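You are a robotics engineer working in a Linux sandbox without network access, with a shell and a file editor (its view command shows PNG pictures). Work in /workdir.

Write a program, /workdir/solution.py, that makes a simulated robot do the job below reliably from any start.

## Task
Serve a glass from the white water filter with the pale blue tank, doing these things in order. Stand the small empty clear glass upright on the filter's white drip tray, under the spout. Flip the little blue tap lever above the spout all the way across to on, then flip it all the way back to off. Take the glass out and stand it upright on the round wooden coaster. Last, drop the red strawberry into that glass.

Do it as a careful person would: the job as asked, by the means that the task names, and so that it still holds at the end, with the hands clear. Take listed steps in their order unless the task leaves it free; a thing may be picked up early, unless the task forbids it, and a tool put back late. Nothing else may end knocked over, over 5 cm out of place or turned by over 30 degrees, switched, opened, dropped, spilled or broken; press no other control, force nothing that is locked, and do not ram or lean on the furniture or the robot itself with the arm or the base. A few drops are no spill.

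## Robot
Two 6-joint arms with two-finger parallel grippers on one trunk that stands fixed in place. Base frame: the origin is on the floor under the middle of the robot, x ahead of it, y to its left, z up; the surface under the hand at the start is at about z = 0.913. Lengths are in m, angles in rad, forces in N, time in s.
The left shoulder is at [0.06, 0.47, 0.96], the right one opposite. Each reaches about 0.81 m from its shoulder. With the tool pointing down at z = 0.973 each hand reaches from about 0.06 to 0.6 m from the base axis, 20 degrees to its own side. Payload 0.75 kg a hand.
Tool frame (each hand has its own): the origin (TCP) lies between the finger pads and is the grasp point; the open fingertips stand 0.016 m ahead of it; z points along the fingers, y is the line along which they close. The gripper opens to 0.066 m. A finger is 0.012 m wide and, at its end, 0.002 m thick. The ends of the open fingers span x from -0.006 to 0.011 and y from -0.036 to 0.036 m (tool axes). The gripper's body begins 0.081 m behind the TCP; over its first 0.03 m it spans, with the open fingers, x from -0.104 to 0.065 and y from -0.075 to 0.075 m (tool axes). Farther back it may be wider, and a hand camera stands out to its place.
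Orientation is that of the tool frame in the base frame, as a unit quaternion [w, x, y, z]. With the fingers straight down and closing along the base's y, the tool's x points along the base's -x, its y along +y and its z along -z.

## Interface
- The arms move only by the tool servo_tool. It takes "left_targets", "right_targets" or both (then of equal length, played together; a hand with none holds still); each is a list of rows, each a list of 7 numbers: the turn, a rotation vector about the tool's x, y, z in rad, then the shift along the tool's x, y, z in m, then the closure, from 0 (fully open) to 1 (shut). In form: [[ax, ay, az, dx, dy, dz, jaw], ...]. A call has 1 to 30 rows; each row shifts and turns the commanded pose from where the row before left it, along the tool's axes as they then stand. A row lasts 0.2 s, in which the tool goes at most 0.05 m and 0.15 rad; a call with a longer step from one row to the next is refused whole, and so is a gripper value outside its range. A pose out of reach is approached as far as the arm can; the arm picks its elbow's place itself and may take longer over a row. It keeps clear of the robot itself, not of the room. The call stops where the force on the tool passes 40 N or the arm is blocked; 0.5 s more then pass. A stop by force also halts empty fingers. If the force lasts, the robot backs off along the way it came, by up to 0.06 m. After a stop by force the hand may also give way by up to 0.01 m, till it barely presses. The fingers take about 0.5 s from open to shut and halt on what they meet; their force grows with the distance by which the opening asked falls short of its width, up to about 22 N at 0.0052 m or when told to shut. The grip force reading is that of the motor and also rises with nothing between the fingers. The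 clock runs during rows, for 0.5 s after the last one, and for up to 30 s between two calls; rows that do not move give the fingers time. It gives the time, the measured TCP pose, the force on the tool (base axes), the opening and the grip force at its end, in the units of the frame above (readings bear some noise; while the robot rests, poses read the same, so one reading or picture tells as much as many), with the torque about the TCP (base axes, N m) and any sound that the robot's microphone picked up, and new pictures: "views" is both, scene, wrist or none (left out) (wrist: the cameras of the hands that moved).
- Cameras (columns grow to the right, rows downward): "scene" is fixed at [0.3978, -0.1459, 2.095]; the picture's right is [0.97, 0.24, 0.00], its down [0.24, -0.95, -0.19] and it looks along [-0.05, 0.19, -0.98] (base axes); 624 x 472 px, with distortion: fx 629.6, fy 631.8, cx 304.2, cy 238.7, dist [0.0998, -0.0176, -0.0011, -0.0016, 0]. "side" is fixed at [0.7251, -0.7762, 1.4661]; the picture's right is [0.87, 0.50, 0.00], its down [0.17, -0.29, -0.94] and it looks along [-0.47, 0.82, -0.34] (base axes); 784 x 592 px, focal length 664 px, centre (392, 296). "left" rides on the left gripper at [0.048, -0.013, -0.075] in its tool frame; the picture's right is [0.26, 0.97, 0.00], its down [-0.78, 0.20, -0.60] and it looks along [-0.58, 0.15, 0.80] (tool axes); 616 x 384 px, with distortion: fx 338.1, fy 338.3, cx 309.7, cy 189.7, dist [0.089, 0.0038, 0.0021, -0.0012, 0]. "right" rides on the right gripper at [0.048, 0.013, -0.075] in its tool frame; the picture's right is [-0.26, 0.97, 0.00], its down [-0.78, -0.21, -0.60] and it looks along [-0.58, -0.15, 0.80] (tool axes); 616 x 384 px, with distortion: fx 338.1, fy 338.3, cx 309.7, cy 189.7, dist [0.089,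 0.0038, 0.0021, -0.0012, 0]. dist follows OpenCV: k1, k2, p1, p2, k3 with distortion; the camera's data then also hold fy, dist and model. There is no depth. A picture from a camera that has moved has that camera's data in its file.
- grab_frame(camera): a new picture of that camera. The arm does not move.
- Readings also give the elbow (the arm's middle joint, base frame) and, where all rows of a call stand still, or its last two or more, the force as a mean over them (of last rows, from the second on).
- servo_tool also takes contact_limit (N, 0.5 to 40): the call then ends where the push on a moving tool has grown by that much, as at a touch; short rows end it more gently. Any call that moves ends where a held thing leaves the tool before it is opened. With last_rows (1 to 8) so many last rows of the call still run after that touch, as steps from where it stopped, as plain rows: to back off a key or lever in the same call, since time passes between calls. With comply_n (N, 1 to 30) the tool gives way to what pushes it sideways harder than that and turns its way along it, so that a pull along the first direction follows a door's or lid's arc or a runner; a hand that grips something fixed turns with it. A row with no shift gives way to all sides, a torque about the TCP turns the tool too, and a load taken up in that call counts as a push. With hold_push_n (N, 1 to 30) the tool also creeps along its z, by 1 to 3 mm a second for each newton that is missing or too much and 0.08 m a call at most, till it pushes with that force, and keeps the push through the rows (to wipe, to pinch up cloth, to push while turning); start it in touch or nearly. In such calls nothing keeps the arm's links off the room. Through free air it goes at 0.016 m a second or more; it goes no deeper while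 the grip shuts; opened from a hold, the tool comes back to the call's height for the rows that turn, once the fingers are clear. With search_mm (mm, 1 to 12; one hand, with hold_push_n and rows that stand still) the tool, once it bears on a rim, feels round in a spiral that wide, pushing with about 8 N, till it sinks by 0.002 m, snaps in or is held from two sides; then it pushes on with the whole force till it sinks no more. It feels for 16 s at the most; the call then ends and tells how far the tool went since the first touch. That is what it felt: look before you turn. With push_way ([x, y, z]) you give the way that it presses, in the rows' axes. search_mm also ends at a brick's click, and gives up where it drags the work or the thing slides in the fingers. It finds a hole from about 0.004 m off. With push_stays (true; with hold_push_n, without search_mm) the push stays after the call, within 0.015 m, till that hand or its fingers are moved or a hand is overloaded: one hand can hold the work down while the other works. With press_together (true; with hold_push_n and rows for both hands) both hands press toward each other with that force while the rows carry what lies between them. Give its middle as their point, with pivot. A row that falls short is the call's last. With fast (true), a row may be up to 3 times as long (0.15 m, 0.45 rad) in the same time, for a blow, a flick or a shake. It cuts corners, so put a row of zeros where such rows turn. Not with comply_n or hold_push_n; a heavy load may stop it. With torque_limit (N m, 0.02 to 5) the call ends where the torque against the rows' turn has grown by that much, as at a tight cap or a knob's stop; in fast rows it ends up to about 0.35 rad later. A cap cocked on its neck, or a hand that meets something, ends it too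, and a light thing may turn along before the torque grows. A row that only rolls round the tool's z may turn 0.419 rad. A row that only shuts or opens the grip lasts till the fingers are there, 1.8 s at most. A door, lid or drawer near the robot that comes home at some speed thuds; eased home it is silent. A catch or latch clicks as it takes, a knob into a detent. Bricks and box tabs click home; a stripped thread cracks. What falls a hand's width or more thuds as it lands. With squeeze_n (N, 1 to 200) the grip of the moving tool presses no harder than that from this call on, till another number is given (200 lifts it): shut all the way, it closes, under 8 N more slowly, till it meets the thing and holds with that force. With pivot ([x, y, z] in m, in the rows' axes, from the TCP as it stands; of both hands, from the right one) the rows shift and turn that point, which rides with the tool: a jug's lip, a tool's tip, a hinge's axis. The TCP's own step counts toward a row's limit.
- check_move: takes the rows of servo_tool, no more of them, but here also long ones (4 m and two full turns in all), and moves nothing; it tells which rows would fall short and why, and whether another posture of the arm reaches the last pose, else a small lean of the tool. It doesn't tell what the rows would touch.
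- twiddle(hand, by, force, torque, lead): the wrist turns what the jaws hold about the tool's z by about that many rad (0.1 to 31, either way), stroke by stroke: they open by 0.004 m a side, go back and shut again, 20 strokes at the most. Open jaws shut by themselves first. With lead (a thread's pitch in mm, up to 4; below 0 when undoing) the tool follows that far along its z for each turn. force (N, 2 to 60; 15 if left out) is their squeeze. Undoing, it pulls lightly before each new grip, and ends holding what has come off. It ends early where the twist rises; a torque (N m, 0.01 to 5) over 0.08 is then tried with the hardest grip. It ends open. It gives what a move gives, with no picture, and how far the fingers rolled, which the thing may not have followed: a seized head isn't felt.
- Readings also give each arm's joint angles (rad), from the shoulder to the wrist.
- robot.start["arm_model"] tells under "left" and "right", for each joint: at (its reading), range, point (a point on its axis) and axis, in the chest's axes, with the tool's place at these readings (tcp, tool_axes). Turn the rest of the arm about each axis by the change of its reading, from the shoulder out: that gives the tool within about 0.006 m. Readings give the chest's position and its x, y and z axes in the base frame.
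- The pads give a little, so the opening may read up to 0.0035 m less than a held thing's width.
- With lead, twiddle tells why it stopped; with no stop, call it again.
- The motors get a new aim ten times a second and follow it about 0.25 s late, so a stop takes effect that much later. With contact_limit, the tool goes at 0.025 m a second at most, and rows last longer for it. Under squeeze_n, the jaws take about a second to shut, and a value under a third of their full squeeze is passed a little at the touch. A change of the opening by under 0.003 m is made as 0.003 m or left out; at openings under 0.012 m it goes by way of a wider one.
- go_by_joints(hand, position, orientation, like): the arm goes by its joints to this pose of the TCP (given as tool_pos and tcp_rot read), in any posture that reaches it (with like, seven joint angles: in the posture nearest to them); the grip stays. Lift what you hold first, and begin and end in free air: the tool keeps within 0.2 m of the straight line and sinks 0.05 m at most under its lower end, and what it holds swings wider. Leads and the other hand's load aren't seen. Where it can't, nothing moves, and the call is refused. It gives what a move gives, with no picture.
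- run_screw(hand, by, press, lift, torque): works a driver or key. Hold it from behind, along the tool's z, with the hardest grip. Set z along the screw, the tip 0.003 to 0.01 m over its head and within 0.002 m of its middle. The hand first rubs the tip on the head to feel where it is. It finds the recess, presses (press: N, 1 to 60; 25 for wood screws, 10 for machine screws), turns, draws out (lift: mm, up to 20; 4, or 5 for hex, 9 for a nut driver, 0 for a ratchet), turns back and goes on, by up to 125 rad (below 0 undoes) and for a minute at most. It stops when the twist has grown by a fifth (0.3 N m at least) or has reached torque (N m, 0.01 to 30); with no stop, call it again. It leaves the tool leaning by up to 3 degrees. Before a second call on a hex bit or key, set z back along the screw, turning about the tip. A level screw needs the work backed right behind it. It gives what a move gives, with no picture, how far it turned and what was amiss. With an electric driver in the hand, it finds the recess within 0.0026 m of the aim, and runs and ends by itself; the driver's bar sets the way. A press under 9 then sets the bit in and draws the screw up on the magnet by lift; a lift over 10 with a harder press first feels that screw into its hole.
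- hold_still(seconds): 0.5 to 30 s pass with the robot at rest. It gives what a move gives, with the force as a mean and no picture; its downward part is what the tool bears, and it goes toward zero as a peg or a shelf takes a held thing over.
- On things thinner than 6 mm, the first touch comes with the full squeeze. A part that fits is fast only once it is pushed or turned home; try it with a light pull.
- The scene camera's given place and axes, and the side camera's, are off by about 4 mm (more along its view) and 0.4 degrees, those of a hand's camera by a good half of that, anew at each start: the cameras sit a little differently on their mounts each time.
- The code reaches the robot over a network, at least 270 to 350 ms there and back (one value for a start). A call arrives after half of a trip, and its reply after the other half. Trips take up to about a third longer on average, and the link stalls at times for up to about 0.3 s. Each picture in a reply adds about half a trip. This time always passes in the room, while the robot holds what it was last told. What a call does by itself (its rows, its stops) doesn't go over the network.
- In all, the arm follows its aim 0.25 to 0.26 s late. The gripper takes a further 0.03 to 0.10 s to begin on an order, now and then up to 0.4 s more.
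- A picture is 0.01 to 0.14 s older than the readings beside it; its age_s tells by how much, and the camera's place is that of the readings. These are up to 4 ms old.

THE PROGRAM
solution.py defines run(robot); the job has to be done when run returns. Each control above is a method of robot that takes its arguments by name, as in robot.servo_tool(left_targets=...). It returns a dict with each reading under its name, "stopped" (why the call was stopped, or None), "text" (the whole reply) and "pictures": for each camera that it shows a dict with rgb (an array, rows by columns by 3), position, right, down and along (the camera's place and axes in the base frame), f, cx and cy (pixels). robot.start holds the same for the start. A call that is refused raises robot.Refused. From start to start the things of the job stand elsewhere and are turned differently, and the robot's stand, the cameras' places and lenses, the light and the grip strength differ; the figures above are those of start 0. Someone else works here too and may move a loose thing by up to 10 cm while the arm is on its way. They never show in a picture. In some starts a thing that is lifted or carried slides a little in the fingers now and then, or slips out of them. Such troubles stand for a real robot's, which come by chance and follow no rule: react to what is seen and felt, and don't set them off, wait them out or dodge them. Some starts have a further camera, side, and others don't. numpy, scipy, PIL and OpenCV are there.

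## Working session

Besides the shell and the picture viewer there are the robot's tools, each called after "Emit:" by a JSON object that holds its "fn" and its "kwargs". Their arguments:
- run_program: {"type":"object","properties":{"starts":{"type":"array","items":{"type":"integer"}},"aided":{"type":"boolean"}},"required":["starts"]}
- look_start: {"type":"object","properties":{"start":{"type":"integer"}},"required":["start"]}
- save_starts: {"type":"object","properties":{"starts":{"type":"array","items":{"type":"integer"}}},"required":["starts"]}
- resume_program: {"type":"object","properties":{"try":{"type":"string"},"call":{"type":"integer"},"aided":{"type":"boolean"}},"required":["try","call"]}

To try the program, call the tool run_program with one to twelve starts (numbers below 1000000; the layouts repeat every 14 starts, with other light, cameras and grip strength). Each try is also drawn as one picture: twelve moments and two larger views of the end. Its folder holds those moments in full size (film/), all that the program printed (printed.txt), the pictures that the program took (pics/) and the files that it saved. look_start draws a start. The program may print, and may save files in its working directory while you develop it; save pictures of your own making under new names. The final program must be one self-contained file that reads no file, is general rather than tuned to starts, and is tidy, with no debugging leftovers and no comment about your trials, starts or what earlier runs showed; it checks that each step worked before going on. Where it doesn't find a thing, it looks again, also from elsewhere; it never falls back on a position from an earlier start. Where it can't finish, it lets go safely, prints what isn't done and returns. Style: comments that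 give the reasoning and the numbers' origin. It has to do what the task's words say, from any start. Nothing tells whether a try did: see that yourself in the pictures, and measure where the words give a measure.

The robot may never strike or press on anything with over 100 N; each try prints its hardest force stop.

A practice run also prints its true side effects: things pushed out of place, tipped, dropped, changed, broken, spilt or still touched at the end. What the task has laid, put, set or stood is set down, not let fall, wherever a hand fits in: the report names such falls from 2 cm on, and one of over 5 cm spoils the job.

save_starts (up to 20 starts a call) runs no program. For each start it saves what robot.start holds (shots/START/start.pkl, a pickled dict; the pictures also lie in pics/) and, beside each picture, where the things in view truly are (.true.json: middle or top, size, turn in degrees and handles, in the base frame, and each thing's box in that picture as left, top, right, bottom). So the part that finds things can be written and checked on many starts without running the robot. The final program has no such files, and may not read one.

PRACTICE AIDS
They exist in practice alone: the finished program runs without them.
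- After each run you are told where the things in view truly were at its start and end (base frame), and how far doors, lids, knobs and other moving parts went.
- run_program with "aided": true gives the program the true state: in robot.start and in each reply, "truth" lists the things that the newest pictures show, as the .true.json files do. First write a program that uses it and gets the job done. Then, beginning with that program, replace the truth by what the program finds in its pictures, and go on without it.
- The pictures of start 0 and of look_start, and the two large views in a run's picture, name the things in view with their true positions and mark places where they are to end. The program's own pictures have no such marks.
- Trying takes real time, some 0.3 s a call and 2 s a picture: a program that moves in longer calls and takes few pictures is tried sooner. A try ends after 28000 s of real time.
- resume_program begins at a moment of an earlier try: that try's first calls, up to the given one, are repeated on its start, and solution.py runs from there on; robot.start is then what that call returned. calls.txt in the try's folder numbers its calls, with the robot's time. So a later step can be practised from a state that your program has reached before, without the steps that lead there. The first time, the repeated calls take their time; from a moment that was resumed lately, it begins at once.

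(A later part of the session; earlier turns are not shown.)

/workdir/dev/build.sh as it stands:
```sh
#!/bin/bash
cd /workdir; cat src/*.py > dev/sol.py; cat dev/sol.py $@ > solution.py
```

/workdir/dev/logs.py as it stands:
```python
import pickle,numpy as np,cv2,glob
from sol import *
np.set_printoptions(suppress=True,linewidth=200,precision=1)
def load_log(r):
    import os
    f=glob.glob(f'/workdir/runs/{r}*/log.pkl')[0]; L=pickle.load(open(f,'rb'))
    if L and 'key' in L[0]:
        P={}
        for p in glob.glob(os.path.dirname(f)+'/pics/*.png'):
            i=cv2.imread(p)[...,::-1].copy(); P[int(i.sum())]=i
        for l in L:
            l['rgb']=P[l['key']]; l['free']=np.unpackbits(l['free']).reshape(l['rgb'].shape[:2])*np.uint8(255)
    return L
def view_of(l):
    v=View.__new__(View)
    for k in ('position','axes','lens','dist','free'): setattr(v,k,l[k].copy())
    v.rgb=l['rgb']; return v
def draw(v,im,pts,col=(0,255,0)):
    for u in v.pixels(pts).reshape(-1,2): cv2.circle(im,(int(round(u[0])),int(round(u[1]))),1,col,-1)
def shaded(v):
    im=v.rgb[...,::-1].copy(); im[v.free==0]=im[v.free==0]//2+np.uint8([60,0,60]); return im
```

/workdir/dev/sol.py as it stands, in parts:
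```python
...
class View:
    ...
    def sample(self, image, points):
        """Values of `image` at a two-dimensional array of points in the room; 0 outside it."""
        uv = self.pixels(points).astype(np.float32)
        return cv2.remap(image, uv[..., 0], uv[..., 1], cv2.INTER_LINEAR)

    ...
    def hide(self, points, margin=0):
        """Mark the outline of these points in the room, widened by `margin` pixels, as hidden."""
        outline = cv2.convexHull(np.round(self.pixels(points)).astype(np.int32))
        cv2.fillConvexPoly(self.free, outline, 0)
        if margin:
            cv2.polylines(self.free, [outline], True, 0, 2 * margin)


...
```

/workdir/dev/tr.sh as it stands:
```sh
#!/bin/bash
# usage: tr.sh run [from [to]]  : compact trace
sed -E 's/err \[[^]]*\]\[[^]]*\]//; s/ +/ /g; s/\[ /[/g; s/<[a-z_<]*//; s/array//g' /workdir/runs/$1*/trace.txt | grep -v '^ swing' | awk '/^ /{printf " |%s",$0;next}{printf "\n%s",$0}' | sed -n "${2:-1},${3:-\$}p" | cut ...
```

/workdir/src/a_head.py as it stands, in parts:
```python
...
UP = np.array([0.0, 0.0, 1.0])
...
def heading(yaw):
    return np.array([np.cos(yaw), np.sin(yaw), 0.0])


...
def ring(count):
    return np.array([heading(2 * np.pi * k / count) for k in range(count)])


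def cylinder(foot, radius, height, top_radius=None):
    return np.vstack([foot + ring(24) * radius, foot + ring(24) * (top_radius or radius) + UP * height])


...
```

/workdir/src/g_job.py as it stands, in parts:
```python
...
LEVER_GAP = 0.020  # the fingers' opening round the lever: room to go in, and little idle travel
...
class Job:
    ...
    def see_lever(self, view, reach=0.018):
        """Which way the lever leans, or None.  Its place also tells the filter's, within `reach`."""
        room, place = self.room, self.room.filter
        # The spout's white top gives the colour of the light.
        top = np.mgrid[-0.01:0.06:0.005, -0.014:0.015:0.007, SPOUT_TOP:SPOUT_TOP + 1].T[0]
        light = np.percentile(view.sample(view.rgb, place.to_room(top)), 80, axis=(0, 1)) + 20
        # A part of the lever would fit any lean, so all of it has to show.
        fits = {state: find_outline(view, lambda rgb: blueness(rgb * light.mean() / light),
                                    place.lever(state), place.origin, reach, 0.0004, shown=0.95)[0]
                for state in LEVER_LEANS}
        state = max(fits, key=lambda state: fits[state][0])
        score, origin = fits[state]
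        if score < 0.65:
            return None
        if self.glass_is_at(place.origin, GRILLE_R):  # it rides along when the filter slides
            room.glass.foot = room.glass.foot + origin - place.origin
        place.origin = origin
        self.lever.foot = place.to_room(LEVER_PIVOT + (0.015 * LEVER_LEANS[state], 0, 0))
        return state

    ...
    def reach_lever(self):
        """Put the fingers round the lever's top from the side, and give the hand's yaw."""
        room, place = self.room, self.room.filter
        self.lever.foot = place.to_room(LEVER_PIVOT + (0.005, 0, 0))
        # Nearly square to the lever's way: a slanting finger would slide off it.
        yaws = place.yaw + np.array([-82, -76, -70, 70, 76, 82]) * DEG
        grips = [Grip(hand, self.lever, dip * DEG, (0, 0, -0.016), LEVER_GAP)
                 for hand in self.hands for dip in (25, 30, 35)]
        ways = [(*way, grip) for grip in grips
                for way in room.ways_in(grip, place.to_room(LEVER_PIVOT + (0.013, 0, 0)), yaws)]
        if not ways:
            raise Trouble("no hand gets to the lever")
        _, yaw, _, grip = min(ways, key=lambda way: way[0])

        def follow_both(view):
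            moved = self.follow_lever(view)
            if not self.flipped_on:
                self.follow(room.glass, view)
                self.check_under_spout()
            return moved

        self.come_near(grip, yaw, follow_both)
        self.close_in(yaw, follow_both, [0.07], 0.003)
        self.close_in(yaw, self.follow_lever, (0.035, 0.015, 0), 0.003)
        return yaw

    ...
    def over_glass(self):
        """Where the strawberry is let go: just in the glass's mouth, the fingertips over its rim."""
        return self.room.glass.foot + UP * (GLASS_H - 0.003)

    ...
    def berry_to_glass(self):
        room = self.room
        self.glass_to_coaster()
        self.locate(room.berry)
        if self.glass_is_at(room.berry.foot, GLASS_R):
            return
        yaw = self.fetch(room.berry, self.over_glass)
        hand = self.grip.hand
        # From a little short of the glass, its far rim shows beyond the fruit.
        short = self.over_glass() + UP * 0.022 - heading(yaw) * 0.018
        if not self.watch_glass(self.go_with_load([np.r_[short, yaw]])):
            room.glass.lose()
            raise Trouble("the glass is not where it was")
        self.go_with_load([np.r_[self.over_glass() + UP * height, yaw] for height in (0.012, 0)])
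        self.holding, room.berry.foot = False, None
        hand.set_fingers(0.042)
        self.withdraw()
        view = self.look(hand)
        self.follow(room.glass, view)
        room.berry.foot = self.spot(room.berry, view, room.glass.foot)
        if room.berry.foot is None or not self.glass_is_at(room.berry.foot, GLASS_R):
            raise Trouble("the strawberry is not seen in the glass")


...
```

```bash
cd /workdir/dev; cat > t_wb.py <<'EOF'
from logs import *
import glob,os
np.set_printoptions(precision=3)
R=[];B=[]
for r in sorted(glob.glob('/workdir/runs/02[2-5]_*')):
    r=os.path.basename(r)
    if r.endswith('t20'): continue
    for k,l in enumerate(load_log(r)):
        if l['side']=='scene' or l['coaster'] is None or k%2: continue
        v=view_of(l); c=l['coaster']
        fing=np.median(v.rgb[v.free==0],0)+4; free=np.median(v.rgb[v.free>0],0)+4; al=np.median(v.rgb.reshape(-1,3),0)+4
        lg=np.log(v.rgb.reshape(-1,3)[::7]+4.); ch=np.exp(np.median(lg-lg.mean(1,keepdims=True),0))
        if l['glass'] is not None: v.hide(cylinder(l['glass'],.032,.09),4)
        P=(c+UP*.006+ring(24)*.038)[None]; m=v.sample(v.free,P)[0]>250
        if m.sum()<8: continue
        col=np.median(v.sample(v.rgb,P)[0][m],0)+4
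        if col.max()>245 or col[0]<col[2]*1.1: continue
        R.append([np.log([x[0]/x[2],x[0]/x[1]]) for x in (col,col/fing,col/free,col/al,col/ch)])
R=np.array(R); print(len(R))
for i,n in enumerate(('raw','finger','free','all','chroma')): print(n,np.exp(np.percentile(R[:,i],[0,2,50,98,100],axis=0)).T.tolist().__repr__()[:0],np.exp(np.percentile(R[:,i],[0,2,50,98,100],axis=0)).T.round(2).tolist(),R[:,i].std(0))
EOF
python3 t_wb.py
```

```text
177
raw  [[1.5, 1.62, 2.01, 2.21, 2.34], [1.07, 1.13, 1.29, 1.37, 1.4]] [0.081 0.047]
finger  [[1.33, 1.55, 1.92, 2.12, 2.2], [1.0, 1.11, 1.27, 1.34, 1.36]] [0.081 0.047]
free  [[1.25, 1.42, 1.9, 2.25, 2.33], [1.01, 1.07, 1.27, 1.49, 1.51]] [0.12  0.087]
all  [[1.3, 1.43, 1.87, 2.04, 2.1], [1.0, 1.06, 1.25, 1.3, 1.32]] [0.084 0.049]
chroma  [[1.31, 1.48, 1.91, 2.04, 2.12], [1.02, 1.08, 1.27, 1.31, 1.32]] [0.08  0.046]
```

```bash
cd /workdir; for r in runs/02[2-5]_*; do W=400 dev/tr.sh $(basename $r) | grep -E '^#[0-9]+ go_with_load.*\| glass' | grep -oE 'glass (None|\[[^]]*\]) \[\([0-9.]+' | sed 's/.*(//' ; done | sort | tr '\n' ' '; sed -i 's/        if score < 0.65:/        if score < 0.62:/' src/g_job.py; dev/build.sh dev/trace.py
```

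```text
0.35 0.35 0.36 0.4 0.41 0.41 0.42 0.42 0.43 0.45 0.45 0.45 0.45 0.45 0.45 0.46 0.46 0.47 0.47 0.47 0.47 0.47 0.47 0.47 0.48 0.48 0.48 0.49 0.5 0.5 0.5 0.51 0.51 
```

Emit:
{"fn": "run_program", "kwargs": {"starts": [24,51,46,20,119,25,10,74], "aided": true}}

```text
start 24: the program ran to its end; ended at 201 s after 100 calls; force stops 0; side effects: none; picture: runs/026_start24/film.png
truly, at the start (base frame, m): juice glass middle [0.458, -0.045, 0.956], turned -61.0 degrees; water filter stand top [0.5, 0.1, 0.929], turned -90.0 degrees; water filter tap middle [0.524, 0.1, 1.094], turned to -0.0 degrees (shut 0.0, open 38.0); coaster middle [0.311, -0.151, 0.916], turned -133.0 degrees; strawberry middle [0.332, -0.041, 0.93], turned 137.0 degrees; lemon half middle [0.4, -0.65, 0.931], turned -90.0 degrees; batter jug middle [0.59, 0.394, 0.973], turned -120.0 degrees; orange half middle [0.4, -0.75, 0.931], turned -90.0 degrees; water pitcher middle [0.614, -0.337, 0.998], turned -110.0 degrees; grounds cup middle [0.62, -0.5, 0.938], turned -90.0 degrees; teaspoon middle [0.608, -0.62, 0.918], turned -82.0 degrees
truly, at the end (base frame, m): juice glass middle [0.309, -0.148, 0.962], turned -71.0 degrees; water filter stand top [0.499, 0.099, 0.929], turned -90.0 degrees; water filter tap middle [0.523, 0.099, 1.094], turned to 0.1 degrees (shut 0.0, open 38.0); coaster middle [0.311, -0.151, 0.916], turned -133.0 degrees; strawberry middle [0.302, -0.152, 0.945], turned 139.0 degrees; lemon half middle [0.4, -0.65, 0.931], turned -90.0 degrees; batter jug middle [0.59, 0.394, 0.973], turned -120.0 degrees; orange half middle [0.4, -0.75, 0.931], turned -90.0 degrees; water pitcher middle [0.614, -0.337, 0.998], turned -110.0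 degrees; grounds cup middle [0.62, -0.5, 0.938], turned -90.0 degrees; teaspoon middle [0.608, -0.62, 0.918], turned -82.0 degrees
truly, parts that move: water filter tap turns from 0 (shut) to 38 (open) degrees: -0 at the start, -0 to 37.9 on the way, 0.1 at the end; waffle iron switch turns from 0 (shut) to 38 (open) degrees: 0 at the start, 0 to 0 on the way, 0 at the end; waffle iron lid turns from 0 (shut) to 100 (open) degrees: -0 at the start, -0 to -0 on the way, -0 at the end
Done.

start 51: the program ran to its end; ended at 259 s after 132 calls; force stops 0; side effects: none; picture: runs/026_start51/film.png
truly, at the start (base frame, m): juice glass middle [0.577, -0.1, 0.956], turned -78.0 degrees; water filter stand top [0.5, 0.15, 0.929], turned -90.0 degrees; water filter tap middle [0.524, 0.15, 1.094], turned to -0.0 degrees (shut 0.0, open 38.0); coaster middle [0.352, -0.098, 0.916], turned -176.0 degrees; strawberry middle [0.321, 0.045, 0.93], turned -172.0 degrees; lemon half middle [0.4, -0.6, 0.931], turned -90.0 degrees; orange half middle [0.4, -0.7, 0.931], turned -90.0 degrees; batter jug middle [0.59, 0.444, 0.973], turned -120.0 degrees; grounds cup middle [0.62, -0.45, 0.938], turned -90.0 degrees; teaspoon middle [0.608, -0.57, 0.918], turned -82.0 degrees; water pitcher middle [0.614, -0.287, 0.998], turned -110.0 degrees; orange half middle [0.4, -0.8, 0.931], turned -90.0 degrees
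truly, at the end (base frame, m): juice glass middle [0.351, -0.099, 0.962], turned -69.0 degrees; water filter stand top [0.5, 0.15, 0.929], turned -90.0 degrees; water filter tap middle [0.523, 0.15, 1.094], turned to 0.1 degrees (shut 0.0, open 38.0); coaster middle [0.352, -0.098, 0.916], turned -176.0 degrees; strawberry middle [0.355, -0.105, 0.945], turned 178.0 degrees; lemon half middle [0.4, -0.6, 0.931], turned -90.0 degrees; orange half middle [0.4, -0.7, 0.931], turned -90.0 degrees; batter jug middle [0.59, 0.444, 0.973], turned -120.0 degrees; grounds cup middle [0.62, -0.45, 0.938], turned -90.0 degrees; teaspoon middle [0.608, -0.57, 0.918], turned -82.0 degrees; water pitcher middle [0.614, -0.287, 0.998], turned -110.0 degrees; orange half middle [0.4, -0.8, 0.931], turned -90.0 degrees
truly, parts that move: water filter tap turns from 0 (shut) to 38 (open) degrees: -0 at the start, -0 to 37.9 on the way, 0.1 at the end; soda maker button slides from 0 (shut) to 4 (open) mm: -0 at the start, -0 to -0 on the way, -0 at the end; soda maker head slides from 0 (shut) to 83 (open) mm: 0 at the start, 0 to 0 on the way, 0 at the end; waffle iron switch turns from 0 (shut) to 38 (open) degrees: 0 at the start, 0 to 0 on the way, 0 at the end; waffle iron lid turns from 0 (shut) to 100 (open) degrees: -0 at the start, -0 to -0 on the way, -0 at the end; citrus press lever turns from -75 (shut) to 0 (open) degrees: -75 at the start, -75 to -75 on the way, -75 at the end
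Done.

start 46: the program ran to its end; ended at 244 s after 125 calls; force stops 0; side effects: none; picture: runs/026_start46/film.png
truly, at the start (base frame, m): juice glass middle [0.546, -0.117, 0.956], turned -53.0 degrees; water filter stand top [0.5, 0.1, 0.929], turned -90.0 degrees; water filter tap middle [0.524, 0.1, 1.094], turned to -0.0 degrees (shut 0.0, open 38.0); coaster middle [0.306, -0.222, 0.916], turned 159.0 degrees; strawberry middle [0.313, -0.126, 0.93], turned -143.0 degrees; lemon half middle [0.4, -0.65, 0.931], turned -90.0 degrees; batter jug middle [0.59, 0.394, 0.973], turned -120.0 degrees; orange half middle [0.4, -0.75, 0.931], turned -90.0 degrees; water pitcher middle [0.614, -0.337, 0.998], turned -110.0 degrees; grounds cup middle [0.62, -0.5, 0.938], turned -90.0 degrees; teaspoon middle [0.608, -0.62, 0.918], turned -82.0 degrees
truly, at the end (base frame, m): juice glass middle [0.308, -0.222, 0.962], turned 9.0 degrees; water filter stand top [0.499, 0.1, 0.929], turned -90.0 degrees; water filter tap middle [0.523, 0.1, 1.094], turned to 0.5 degrees (shut 0.0, open 38.0); coaster middle [0.306, -0.222, 0.916], turned 158.0 degrees; strawberry middle [0.301, -0.223, 0.945], turned -141.0 degrees; lemon half middle [0.4, -0.65, 0.931], turned -90.0 degrees; batter jug middle [0.59, 0.394, 0.973], turned -120.0 degrees; orange half middle [0.4, -0.75, 0.931], turned -90.0 degrees; water pitcher middle [0.614, -0.337, 0.998], turned -110.0 degrees; grounds cup middle [0.62, -0.5, 0.938], turned -90.0 degrees; teaspoon middle [0.608, -0.62, 0.918], turned -82.0 degrees
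truly, parts that move: water filter tap turns from 0 (shut) to 38 (open) degrees: -0 at the start, -0 to 37.8 on the way, 0.5 at the end; soda maker head slides from 0 (shut) to 83 (open) mm: 0 at the start, 0 to 0 on the way, 0 at the end; soda maker button slides from 0 (shut) to 4 (open) mm: -0 at the start, -0 to -0 on the way, -0 at the end; waffle iron switch turns from 0 (shut) to 38 (open) degrees: 0 at the start, 0 to 0 on the way, 0 at the end; waffle iron lid turns from 0 (shut) to 100 (open) degrees: -0 at the start, -0 to -0 on the way, -0 at the end; citrus press lever turns from -75 (shut) to 0 (open) degrees: -75 at the start, -75 to -75 on the way, -75 at the end
Done.

start 20: the program ran to its end; ended at 305 s after 155 calls; force stops 0; side effects: none; picture: runs/026_start20/film.png
truly, at the start (base frame, m): juice glass middle [0.465, -0.135, 0.956], turned 67.0 degrees; water filter stand top [0.5, 0.1, 0.929], turned -90.0 degrees; water filter tap middle [0.524, 0.1, 1.094], turned to -0.0 degrees (shut 0.0, open 38.0); coaster middle [0.349, -0.299, 0.916], turned -11.0 degrees; strawberry middle [0.389, -0.009, 0.93], turned 115.0 degrees; lemon half middle [0.4, -0.65, 0.931], turned -90.0 degrees; batter jug middle [0.59, 0.394, 0.973], turned -120.0 degrees; orange half middle [0.4, -0.75, 0.931], turned -90.0 degrees; water pitcher middle [0.614, -0.337, 0.998], turned -110.0 degrees; grounds cup middle [0.62, -0.5, 0.938], turned -90.0 degrees; teaspoon middle [0.608, -0.62, 0.918], turned -82.0 degrees
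truly, at the end (base frame, m): juice glass middle [0.35, -0.3, 0.962], turned 62.0 degrees; water filter stand top [0.5, 0.1, 0.929], turned -90.0 degrees; water filter tap middle [0.524, 0.1, 1.094], turned to 0.1 degrees (shut 0.0, open 38.0); coaster middle [0.349, -0.299, 0.916], turned -12.0 degrees; strawberry middle [0.349, -0.3, 0.944], turned -100.0 degrees; lemon half middle [0.4, -0.65, 0.931], turned -90.0 degrees; batter jug middle [0.59, 0.394, 0.973], turned -120.0 degrees; orange half middle [0.4, -0.75, 0.931], turned -90.0 degrees; water pitcher middle [0.614, -0.337, 0.998], turned -110.0 degrees; grounds cup middle [0.62, -0.5, 0.938], turned -90.0 degrees; teaspoon middle [0.608, -0.62, 0.918], turned -82.0 degrees
truly, parts that move: water filter tap turns from 0 (shut) to 38 (open) degrees: -0 at the start, -0 to 37.9 on the way, 0.1 at the end; waffle iron switch turns from 0 (shut) to 38 (open) degrees: 0 at the start, 0 to 0 on the way, 0 at the end; waffle iron lid turns from 0 (shut) to 100 (open) degrees: -0 at the start, -0 to -0 on the way, -0 at the end; citrus press lever turns from -75 (shut) to 0 (open) degrees: -75 at the start, -75 to -75 on the way, -75 at the end
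Trying to drop the strawberry into the glass: the strawberry has moved.
Done.

start 119: the program ran to its end; ended at 216 s after 110 calls; force stops 0; side effects: none; picture: runs/026_start119/film.png
truly, at the start (base frame, m): juice glass middle [0.583, 0.149, 0.956], turned 49.0 degrees; water filter stand top [0.5, 0.3, 0.929], turned -90.0 degrees; water filter tap middle [0.524, 0.3, 1.094], turned to -0.0 degrees (shut 0.0, open 38.0); coaster middle [0.385, -0.112, 0.916], turned 146.0 degrees; strawberry middle [0.357, 0.132, 0.93], turned 130.0 degrees; lemon half middle [0.4, -0.45, 0.931], turned -90.0 degrees; orange half middle [0.4, -0.55, 0.931], turned -90.0 degrees; orange half middle [0.4, -0.65, 0.931], turned -90.0 degrees; filter tank middle [0.633, 0.3, 1.158], turned -90.0 degrees; batter jug middle [0.59, 0.594, 0.973], turned -120.0 degrees; mug middle [0.579, -0.643, 0.961], turned -130.0 degrees; water filter middle [0.57, 0.3, 0.998], turned -90.0 degrees; teaspoon middle [0.608, -0.42, 0.918], turned -82.0 degrees; coffee bean jar middle [0.67, -0.51, 0.973], turned -90.0 degrees; grounds cup middle [0.62, -0.3, 0.938], turned -90.0 degrees; waffle iron switch middle [0.684, 0.489, 0.935], turned to 0.0 degrees (shut 0.0, open 38.0)
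truly, at the end (base frame, m): juice glass middle [0.386, -0.111, 0.962], turned -8.0 degrees; water filter stand top [0.5, 0.3, 0.929], turned -90.0 degrees; water filter tap middle [0.524, 0.3, 1.094], turned to -0.0 degrees (shut 0.0, open 38.0); coaster middle [0.385, -0.112, 0.916], turned 146.0 degrees; strawberry middle [0.38, -0.115, 0.945], turned 142.0 degrees; lemon half middle [0.4, -0.45, 0.931], turned -90.0 degrees; orange half middle [0.4, -0.55, 0.931], turned -90.0 degrees; orange half middle [0.4, -0.65, 0.931], turned -90.0 degrees; filter tank middle [0.633, 0.3, 1.158], turned -90.0 degrees; batter jug middle [0.59, 0.594, 0.973], turned -120.0 degrees; mug middle [0.579, -0.643, 0.961], turned -130.0 degrees; water filter middle [0.57, 0.3, 0.998], turned -90.0 degrees; teaspoon middle [0.608, -0.42, 0.918], turned -82.0 degrees; coffee bean jar middle [0.67, -0.51, 0.973], turned -90.0 degrees; grounds cup middle [0.62, -0.3, 0.938], turned -90.0 degrees; waffle iron switch middle [0.684, 0.489, 0.935], turned to 0.0 degrees (shut 0.0, open 38.0)
truly, parts that move: water filter tap turns from 0 (shut) to 38 (open) degrees: -0 at the start, -0 to 37.9 on the way, -0 at the end; waffle iron switch turns from 0 (shut) to 38 (open) degrees: 0 at the start, 0 to 0 on the way, 0 at the end; soda maker head slides from 0 (shut) to 83 (open) mm: 0 at the start, 0 to 0 on the way, 0 at the end; waffle iron lid turns from 0 (shut) to 100 (open) degrees: -0 at the start, -0 to -0 on the way, -0 at the end
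Done.

start 25: the program ran to its end; ended at 246 s after 118 calls; force stops 0; side effects: none; picture: runs/026_start25/film.png
truly, at the start (base frame, m): juice glass middle [0.454, -0.113, 0.956], turned -3.0 degrees; water filter stand top [0.55, 0.1, 0.929], turned -90.0 degrees; water filter tap middle [0.574, 0.1, 1.094], turned to -0.0 degrees (shut 0.0, open 38.0); coaster middle [0.47, -0.23, 0.916], turned 164.0 degrees; strawberry middle [0.353, -0.134, 0.93], turned -42.0 degrees; lemon half middle [0.45, -0.65, 0.931], turned -90.0 degrees; orange half middle [0.45, -0.75, 0.931], turned -90.0 degrees; batter jug middle [0.64, 0.394, 0.973], turned -120.0 degrees; water pitcher middle [0.664, -0.337, 0.998], turned -110.0 degrees; grounds cup middle [0.67, -0.5, 0.938], turned -90.0 degrees
truly, at the end (base frame, m): juice glass middle [0.47, -0.231, 0.962], turned 26.0 degrees; water filter stand top [0.55, 0.099, 0.929], turned -90.0 degrees; water filter tap middle [0.574, 0.099, 1.094], turned to 0.1 degrees (shut 0.0, open 38.0); coaster middle [0.47, -0.23, 0.916], turned 164.0 degrees; strawberry middle [0.464, -0.229, 0.945], turned -44.0 degrees; lemon half middle [0.45, -0.65, 0.931], turned -90.0 degrees; orange half middle [0.45, -0.75, 0.931], turned -90.0 degrees; batter jug middle [0.64, 0.394, 0.973], turned -120.0 degrees; water pitcher middle [0.664, -0.337, 0.998], turned -110.0 degrees; grounds cup middle [0.67, -0.5, 0.938], turned -90.0 degrees
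truly, parts that move: water filter tap turns from 0 (shut) to 38 (open) degrees: -0 at the start, -0 to 37.9 on the way, 0.1 at the end; waffle iron switch turns from 0 (shut) to 38 (open) degrees: 0 at the start, 0 to 0 on the way, 0 at the end; waffle iron lid turns from 0 (shut) to 100 (open) degrees: -0 at the start, -0 to -0 on the way, -0 at the end; citrus press lever turns from -75 (shut) to 0 (open) degrees: -75 at the start, -75 to -75 on the way, -75 at the end
Done.

start 10: the program ran to its end; ended at 200 s after 106 calls; force stops 0; side effects: none; picture: runs/026_start10/film.png
truly, at the start (base frame, m): juice glass middle [0.458, -0.045, 0.956], turned -61.0 degrees; water filter stand top [0.5, 0.1, 0.929], turned -90.0 degrees; water filter tap middle [0.524, 0.1, 1.094], turned to -0.0 degrees (shut 0.0, open 38.0); coaster middle [0.311, -0.151, 0.916], turned -133.0 degrees; strawberry middle [0.332, -0.041, 0.93], turned 137.0 degrees; lemon half middle [0.4, -0.65, 0.931], turned -90.0 degrees; batter jug middle [0.59, 0.394, 0.973], turned -120.0 degrees; orange half middle [0.4, -0.75, 0.931], turned -90.0 degrees; water pitcher middle [0.614, -0.337, 0.998], turned -110.0 degrees; grounds cup middle [0.62, -0.5, 0.938], turned -90.0 degrees; teaspoon middle [0.608, -0.62, 0.918], turned -82.0 degrees
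truly, at the end (base frame, m): juice glass middle [0.312, -0.153, 0.962], turned -74.0 degrees; water filter stand top [0.496, 0.085, 0.929], turned -86.0 degrees; water filter tap middle [0.519, 0.086, 1.094], turned to -0.0 degrees (shut 0.0, open 38.0); coaster middle [0.311, -0.151, 0.916], turned -133.0 degrees; strawberry middle [0.312, -0.152, 0.945], turned 137.0 degrees; lemon half middle [0.4, -0.65, 0.931], turned -90.0 degrees; batter jug middle [0.59, 0.394, 0.973], turned -120.0 degrees; orange half middle [0.4, -0.75, 0.931], turned -90.0 degrees; water pitcher middle [0.614, -0.337, 0.998], turned -110.0 degrees; grounds cup middle [0.62, -0.5, 0.938], turned -90.0 degrees; teaspoon middle [0.608, -0.62, 0.918], turned -82.0 degrees
truly, parts that move: water filter tap turns from 0 (shut) to 38 (open) degrees: -0 at the start, -0 to 37.9 on the way, -0 at the end; waffle iron switch turns from 0 (shut) to 38 (open) degrees: 0 at the start, 0 to 0 on the way, 0 at the end; waffle iron lid turns from 0 (shut) to 100 (open) degrees: -0 at the start, -0 to -0 on the way, -0 at the end
Done.

start 74: the program ran to its end; ended at 208 s after 103 calls; force stops 0; side effects: none; picture: runs/026_start74/film.png
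truly, at the start (base frame, m): juice glass middle [0.546, -0.117, 0.956], turned -53.0 degrees; water filter stand top [0.5, 0.1, 0.929], turned -90.0 degrees; water filter tap middle [0.524, 0.1, 1.094], turned to -0.0 degrees (shut 0.0, open 38.0); coaster middle [0.306, -0.222, 0.916], turned 159.0 degrees; strawberry middle [0.313, -0.126, 0.93], turned -143.0 degrees; lemon half middle [0.4, -0.65, 0.931], turned -90.0 degrees; batter jug middle [0.59, 0.394, 0.973], turned -120.0 degrees; orange half middle [0.4, -0.75, 0.931], turned -90.0 degrees; water pitcher middle [0.614, -0.337, 0.998], turned -110.0 degrees; grounds cup middle [0.62, -0.5, 0.938], turned -90.0 degrees; teaspoon middle [0.608, -0.62, 0.918], turned -82.0 degrees
truly, at the end (base frame, m): juice glass middle [0.307, -0.22, 0.962], turned -73.0 degrees; water filter stand top [0.499, 0.1, 0.929], turned -90.0 degrees; water filter tap middle [0.523, 0.1, 1.094], turned to 0.1 degrees (shut 0.0, open 38.0); coaster middle [0.307, -0.222, 0.916], turned 158.0 degrees; strawberry middle [0.306, -0.218, 0.945], turned -143.0 degrees; lemon half middle [0.4, -0.65, 0.931], turned -90.0 degrees; batter jug middle [0.59, 0.394, 0.973], turned -120.0 degrees; orange half middle [0.4, -0.75, 0.931], turned -90.0 degrees; water pitcher middle [0.614, -0.337, 0.998], turned -110.0 degrees; grounds cup middle [0.62, -0.5, 0.938], turned -90.0 degrees; teaspoon middle [0.608, -0.62, 0.918], turned -82.0 degrees
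truly, parts that move: water filter tap turns from 0 (shut) to 38 (open) degrees: -0 at the start, -0 to 38 on the way, 0.1 at the end; soda maker head slides from 0 (shut) to 83 (open) mm: 0 at the start, 0 to 0 on the way, 0 at the end; soda maker button slides from 0 (shut) to 4 (open) mm: -0 at the start, -0 to -0 on the way, -0 at the end; waffle iron switch turns from 0 (shut) to 38 (open) degrees: 0 at the start, 0 to 0 on the way, 0 at the end; waffle iron lid turns from 0 (shut) to 100 (open) degrees: -0 at the start, -0 to -0 on the way, -0 at the end
Done.
```

```bash
cd /workdir; W=250 dev/tr.sh 026_start10 | grep -E 'lever|TROUBLE' | cut -c1-200; W=200 dev/tr.sh 026_start20 | tail -32 | cut -c1-170
```

```text
#17 come_near l t59 p [493 198 1194] F6 w66.0/0 -0.0 | lever off [0.87, 0.65, 0.49] [495.1 101.6 0. ] | glass [0.4 0.6] [(0.82, 1), (0.39, 28)]
#18 close_in l t64 p [503 149 1150] miss [-0.4 1.2 1.6] 0.7 F14 w19.7/0 -0.0 | lever off [0.88, 0.67, 0.5] [494.7 101.2 0. ] | glass [0.4 -0.2] [(0.56, 0), (0.4, 34)]
#19 close_in l t67 p [513 126 1128] miss [1.6 1.6 4.2] 1.0 F5 w19.7/0 -0.0 | lever off [0.88, 0.58, 0.53] [495.5 101.2 0. ]
#20 close_in l t69 p [516 112 1108] miss [-0.9 0.9 -1.9] 0.1 F16 w19.7/0 -0.0 | lever off [0.91, 0.59, 0.52] [495.1 101.6 0. ]
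#21 close_in l t71 p [521 102 1097] miss [0.5 0.4 -1.5] 0.8 F16 w19.7/0 -0.0 | lever off [0.85, 0.65, 0.5] [495.1 101.6 0. ]
#22 flip_lever l t73 p [509 106 1097] miss [0.3 4.8 -1.5] 2.3 F19 w19.9/0 click 37.9 | lever on [0.4, 0.62, 0.85] [495.5 100. 0. ]
#23 flip_lever l t76 p [520 95 1101] miss [-1.7 -5.6 2.2] 3.3 F22 w20.4/0 click -0.0 | lever None [0.52, 0.46, 0.3] [495.5 100. 0. ]
#24 regain_lever l t78 p [503 118 1115] miss [-1. 1.8 -1.3] 1.6 F20 w20.2/0 -0.0 | lever off [0.84, 0.63, 0.53] [490.7 87.6 0. ]
#25 close_in l t81 p [518 89 1098] miss [1.9 0.9 -1.4] 0.5 F16 w20.2/0 -0.0 | lever off [0.85, 0.6, 0.46] [491.1 88. 0. ]
#26 work_lever l t87 p [486 160 1179] miss [-4.5 -0.7 2.3] 0.6 F10 w66.0/0 -0.0 | lever off [0.89, 0.64, 0.48] [490.7 87.6 0. ]
#68 go_with_load r t218 p [355 -186 1007] miss [-1.5 0.2 -0.7] 0.2 F17 w52.9/33  | hold 0.69 [3.1 -0.2 -63.8] foot [357.5 -186.8 943.1] | coaster [0.4 1.8] [(0.58, 2)]
#69 go_with_load r t220 p [353 -233 1008] miss [-0.7 -0.4 1. ] 0.5 F17 w52.9/33  | hold 0.7 [3.1 -0.4 -63.8] foot [355.6 -233.8 944.5] | coaster None [(0.3, 1)]
#70 go_with_load r t222 p [351 -269 1009] miss [0.3 -1.7 1.5] 1.2 F15 w52.9/33  | hold 0.69 [4.4 -0.8 -64.2] foot [353.8 -270.4 944.6] | coaster None [(0.44, 72), (0.43, 
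#71 go_with_load r t224 p [344 -303 1008] miss [-1.6 -1.4 0.8] 0.4 F14 w52.9/32  | hold 0.73 [3. -0.4 -63.8] foot [347.3 -304.2 944.7] | coaster [-1.3 -2.1] [(0.93, 3)]
#72 go_with_load r t227 p [347 -303 990] miss [1. -0.1 2.2] 0.1 F6 w52.9/32  | hold 0.67 [2.8 0.1 -63.5] foot [350.1 -303.8 926.5]
#73 go_with_load r t229 p [348 -303 983] miss [1.9 0.5 4.7] 0.7 F11 w52.9/32  | hold 0.73 [2.5 0. -63.9] foot [351.4 -304.1 919.2]
#74 set_down r t234 p [279 -278 1062] miss [-2.2 1.4 -2.6] 0.2 F10 w65.8/0  | glass [-1.1 -0.6] [(0.68, 1), (0.43, 46)] | coaster [0.4 1.1] [(0.92, 1)]
PICK strawberry right 50 10 [390. -14. 913.]
#75 come_near r t238 p [323 -25 1039] F19 w65.8/0  | strawberry [0.2 0.9] [(0.85, 1), (0.25, 377)]
#76 close_in r t241 p [353 -21 1011] miss [1.8 -1.3 -0.5] 0.6 F7 w51.9/0  | strawberry [-2.8 10.7] [(0.85, 11), (0.25, 403)]
TROUBLE the strawberry has moved
PICK strawberry right 50 80 [362. 72. 913.]
#77 come_near r t256 p [349 18 1047] miss [41.9 47.2 -63.9] 71.9 F10 w65.8/0  | strawberry [3.2 -3.1] [(0.76, 5), (0.25, 459)]
#78 close_in r t259 p [359 30 1010] miss [0.7 0.2 -1.7] 0.4 F9 w51.9/0  | strawberry [0.4 -0.3] [(0.75, 1), (0.25, 508)]
#79 close_in r t261 p [360 43 979] miss [-1.6 -0.6 -0.9] 0.5 F5 w51.9/0  | strawberry [0.2 0.9] [(0.75, 2), (0.25, 605)]
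#80 close_in r t263 p [364 56 955] miss [0.1 -0.1 0. ] 0.3 F18 w51.9/0  | strawberry [-0.3 1.8] [(0.78, 2), (0.25, 695)]
#81 close_in r t265 p [364 67 934] miss [-0.5 -0.3 -0.8] 0.6 F20 w51.9/0  | strawberry [0.2 0.2] [(0.79, 0), (0.25, 764)]
#82 pick r t269 p [364 70 935] F15 w26.7/4 
CARRY [350.3 -304.7 1001. ] 80
#83 go_with_load r t271 p [366 68 968] miss [1.5 -1.8 -2.5] 0.6 F10 w26.7/4 
#84 go_with_load r t273 p [363 26 983] miss [-0.3 1.1 -0.6] 0.5 F23 w26.7/3 
#85 go_with_load r t275 p [363 -19 997] miss [1.6 1.3 1. ] 0.9 F20 w26.7/4 
#86 go_with_load r t277 p [358 -65 1010] miss [-2.7 0.9 1.5] 1.2 F17 w26.7/3 
#87 go_with_load r t280 p [358 -109 1023] miss [-1.2 1.9 1.7] 0.3 F17 w26.7/2 
#88 go_with_load r t282 p [357 -156 1035] miss [-1.2 -0.6 0.9] 0.6 F16 w26.7/4 
#89 go_with_load r t284 p [355 -202 1046] miss [-1.8 -1.1 1.2] 0.5 F14 w26.7/3 
#90 go_with_load r t286 p [354 -245 1051] miss [0. -1.1 1.5] 0.5 F14 w26.7/3 
#91 go_with_load r t288 p [351 -276 1054] miss [-0.3 0.9 0.9] 0.4 F15 w26.5/2 
#92 go_with_load r t290 p [350 -308 1058] miss [0.1 0.7 0.8] 0.2 F14 w26.5/2 
#93 go_with_load r t292 p [347 -327 1045] miss [0.3 -0.4 0.9] 0.2 F15 w26.5/3  | glass [1. -0.2] [(0.5, 1), (0.32, 13)]
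#94 go_with_load r t294 p [349 -309 1024] miss [-1.7 0.8 2.5] 0.6 F8 w26.5/3 
#95 berry_to_glass r t300 p [341 -357 1124] miss [-0.4 -2.5 0.3] 0.5 F9 w65.5/0  | glass [-0.5 1.7] [(0.69, 2), (0.44, 18)] | strawberry [-1. 0.] [(1.12, 1), (0.17, 15)]
```

```bash
cd /workdir; python3 - <<'EOF'
p='/workdir/src/g_job.py'; s=open(p).read()
s=s.replace("(0, 0, -0.016), LEVER_GAP)","(0, 0, -0.017), LEVER_GAP)")
s=s.replace("""        # From a little short of the glass, its far rim shows beyond the fruit.
        short = self.over_glass() + UP * 0.022 - heading(yaw) * 0.018
""","""        # From this far short of the glass, most of its rim shows beyond the fruit.
        short = self.over_glass() + UP * 0.025 - heading(yaw) * 0.04
""")
s=s.replace("for height in (0.012, 0)])","for height in (0.014, 0)])")
open(p,'w').write(s)
EOF
dev/build.sh dev/trace.py
```

```text
(no output)
```

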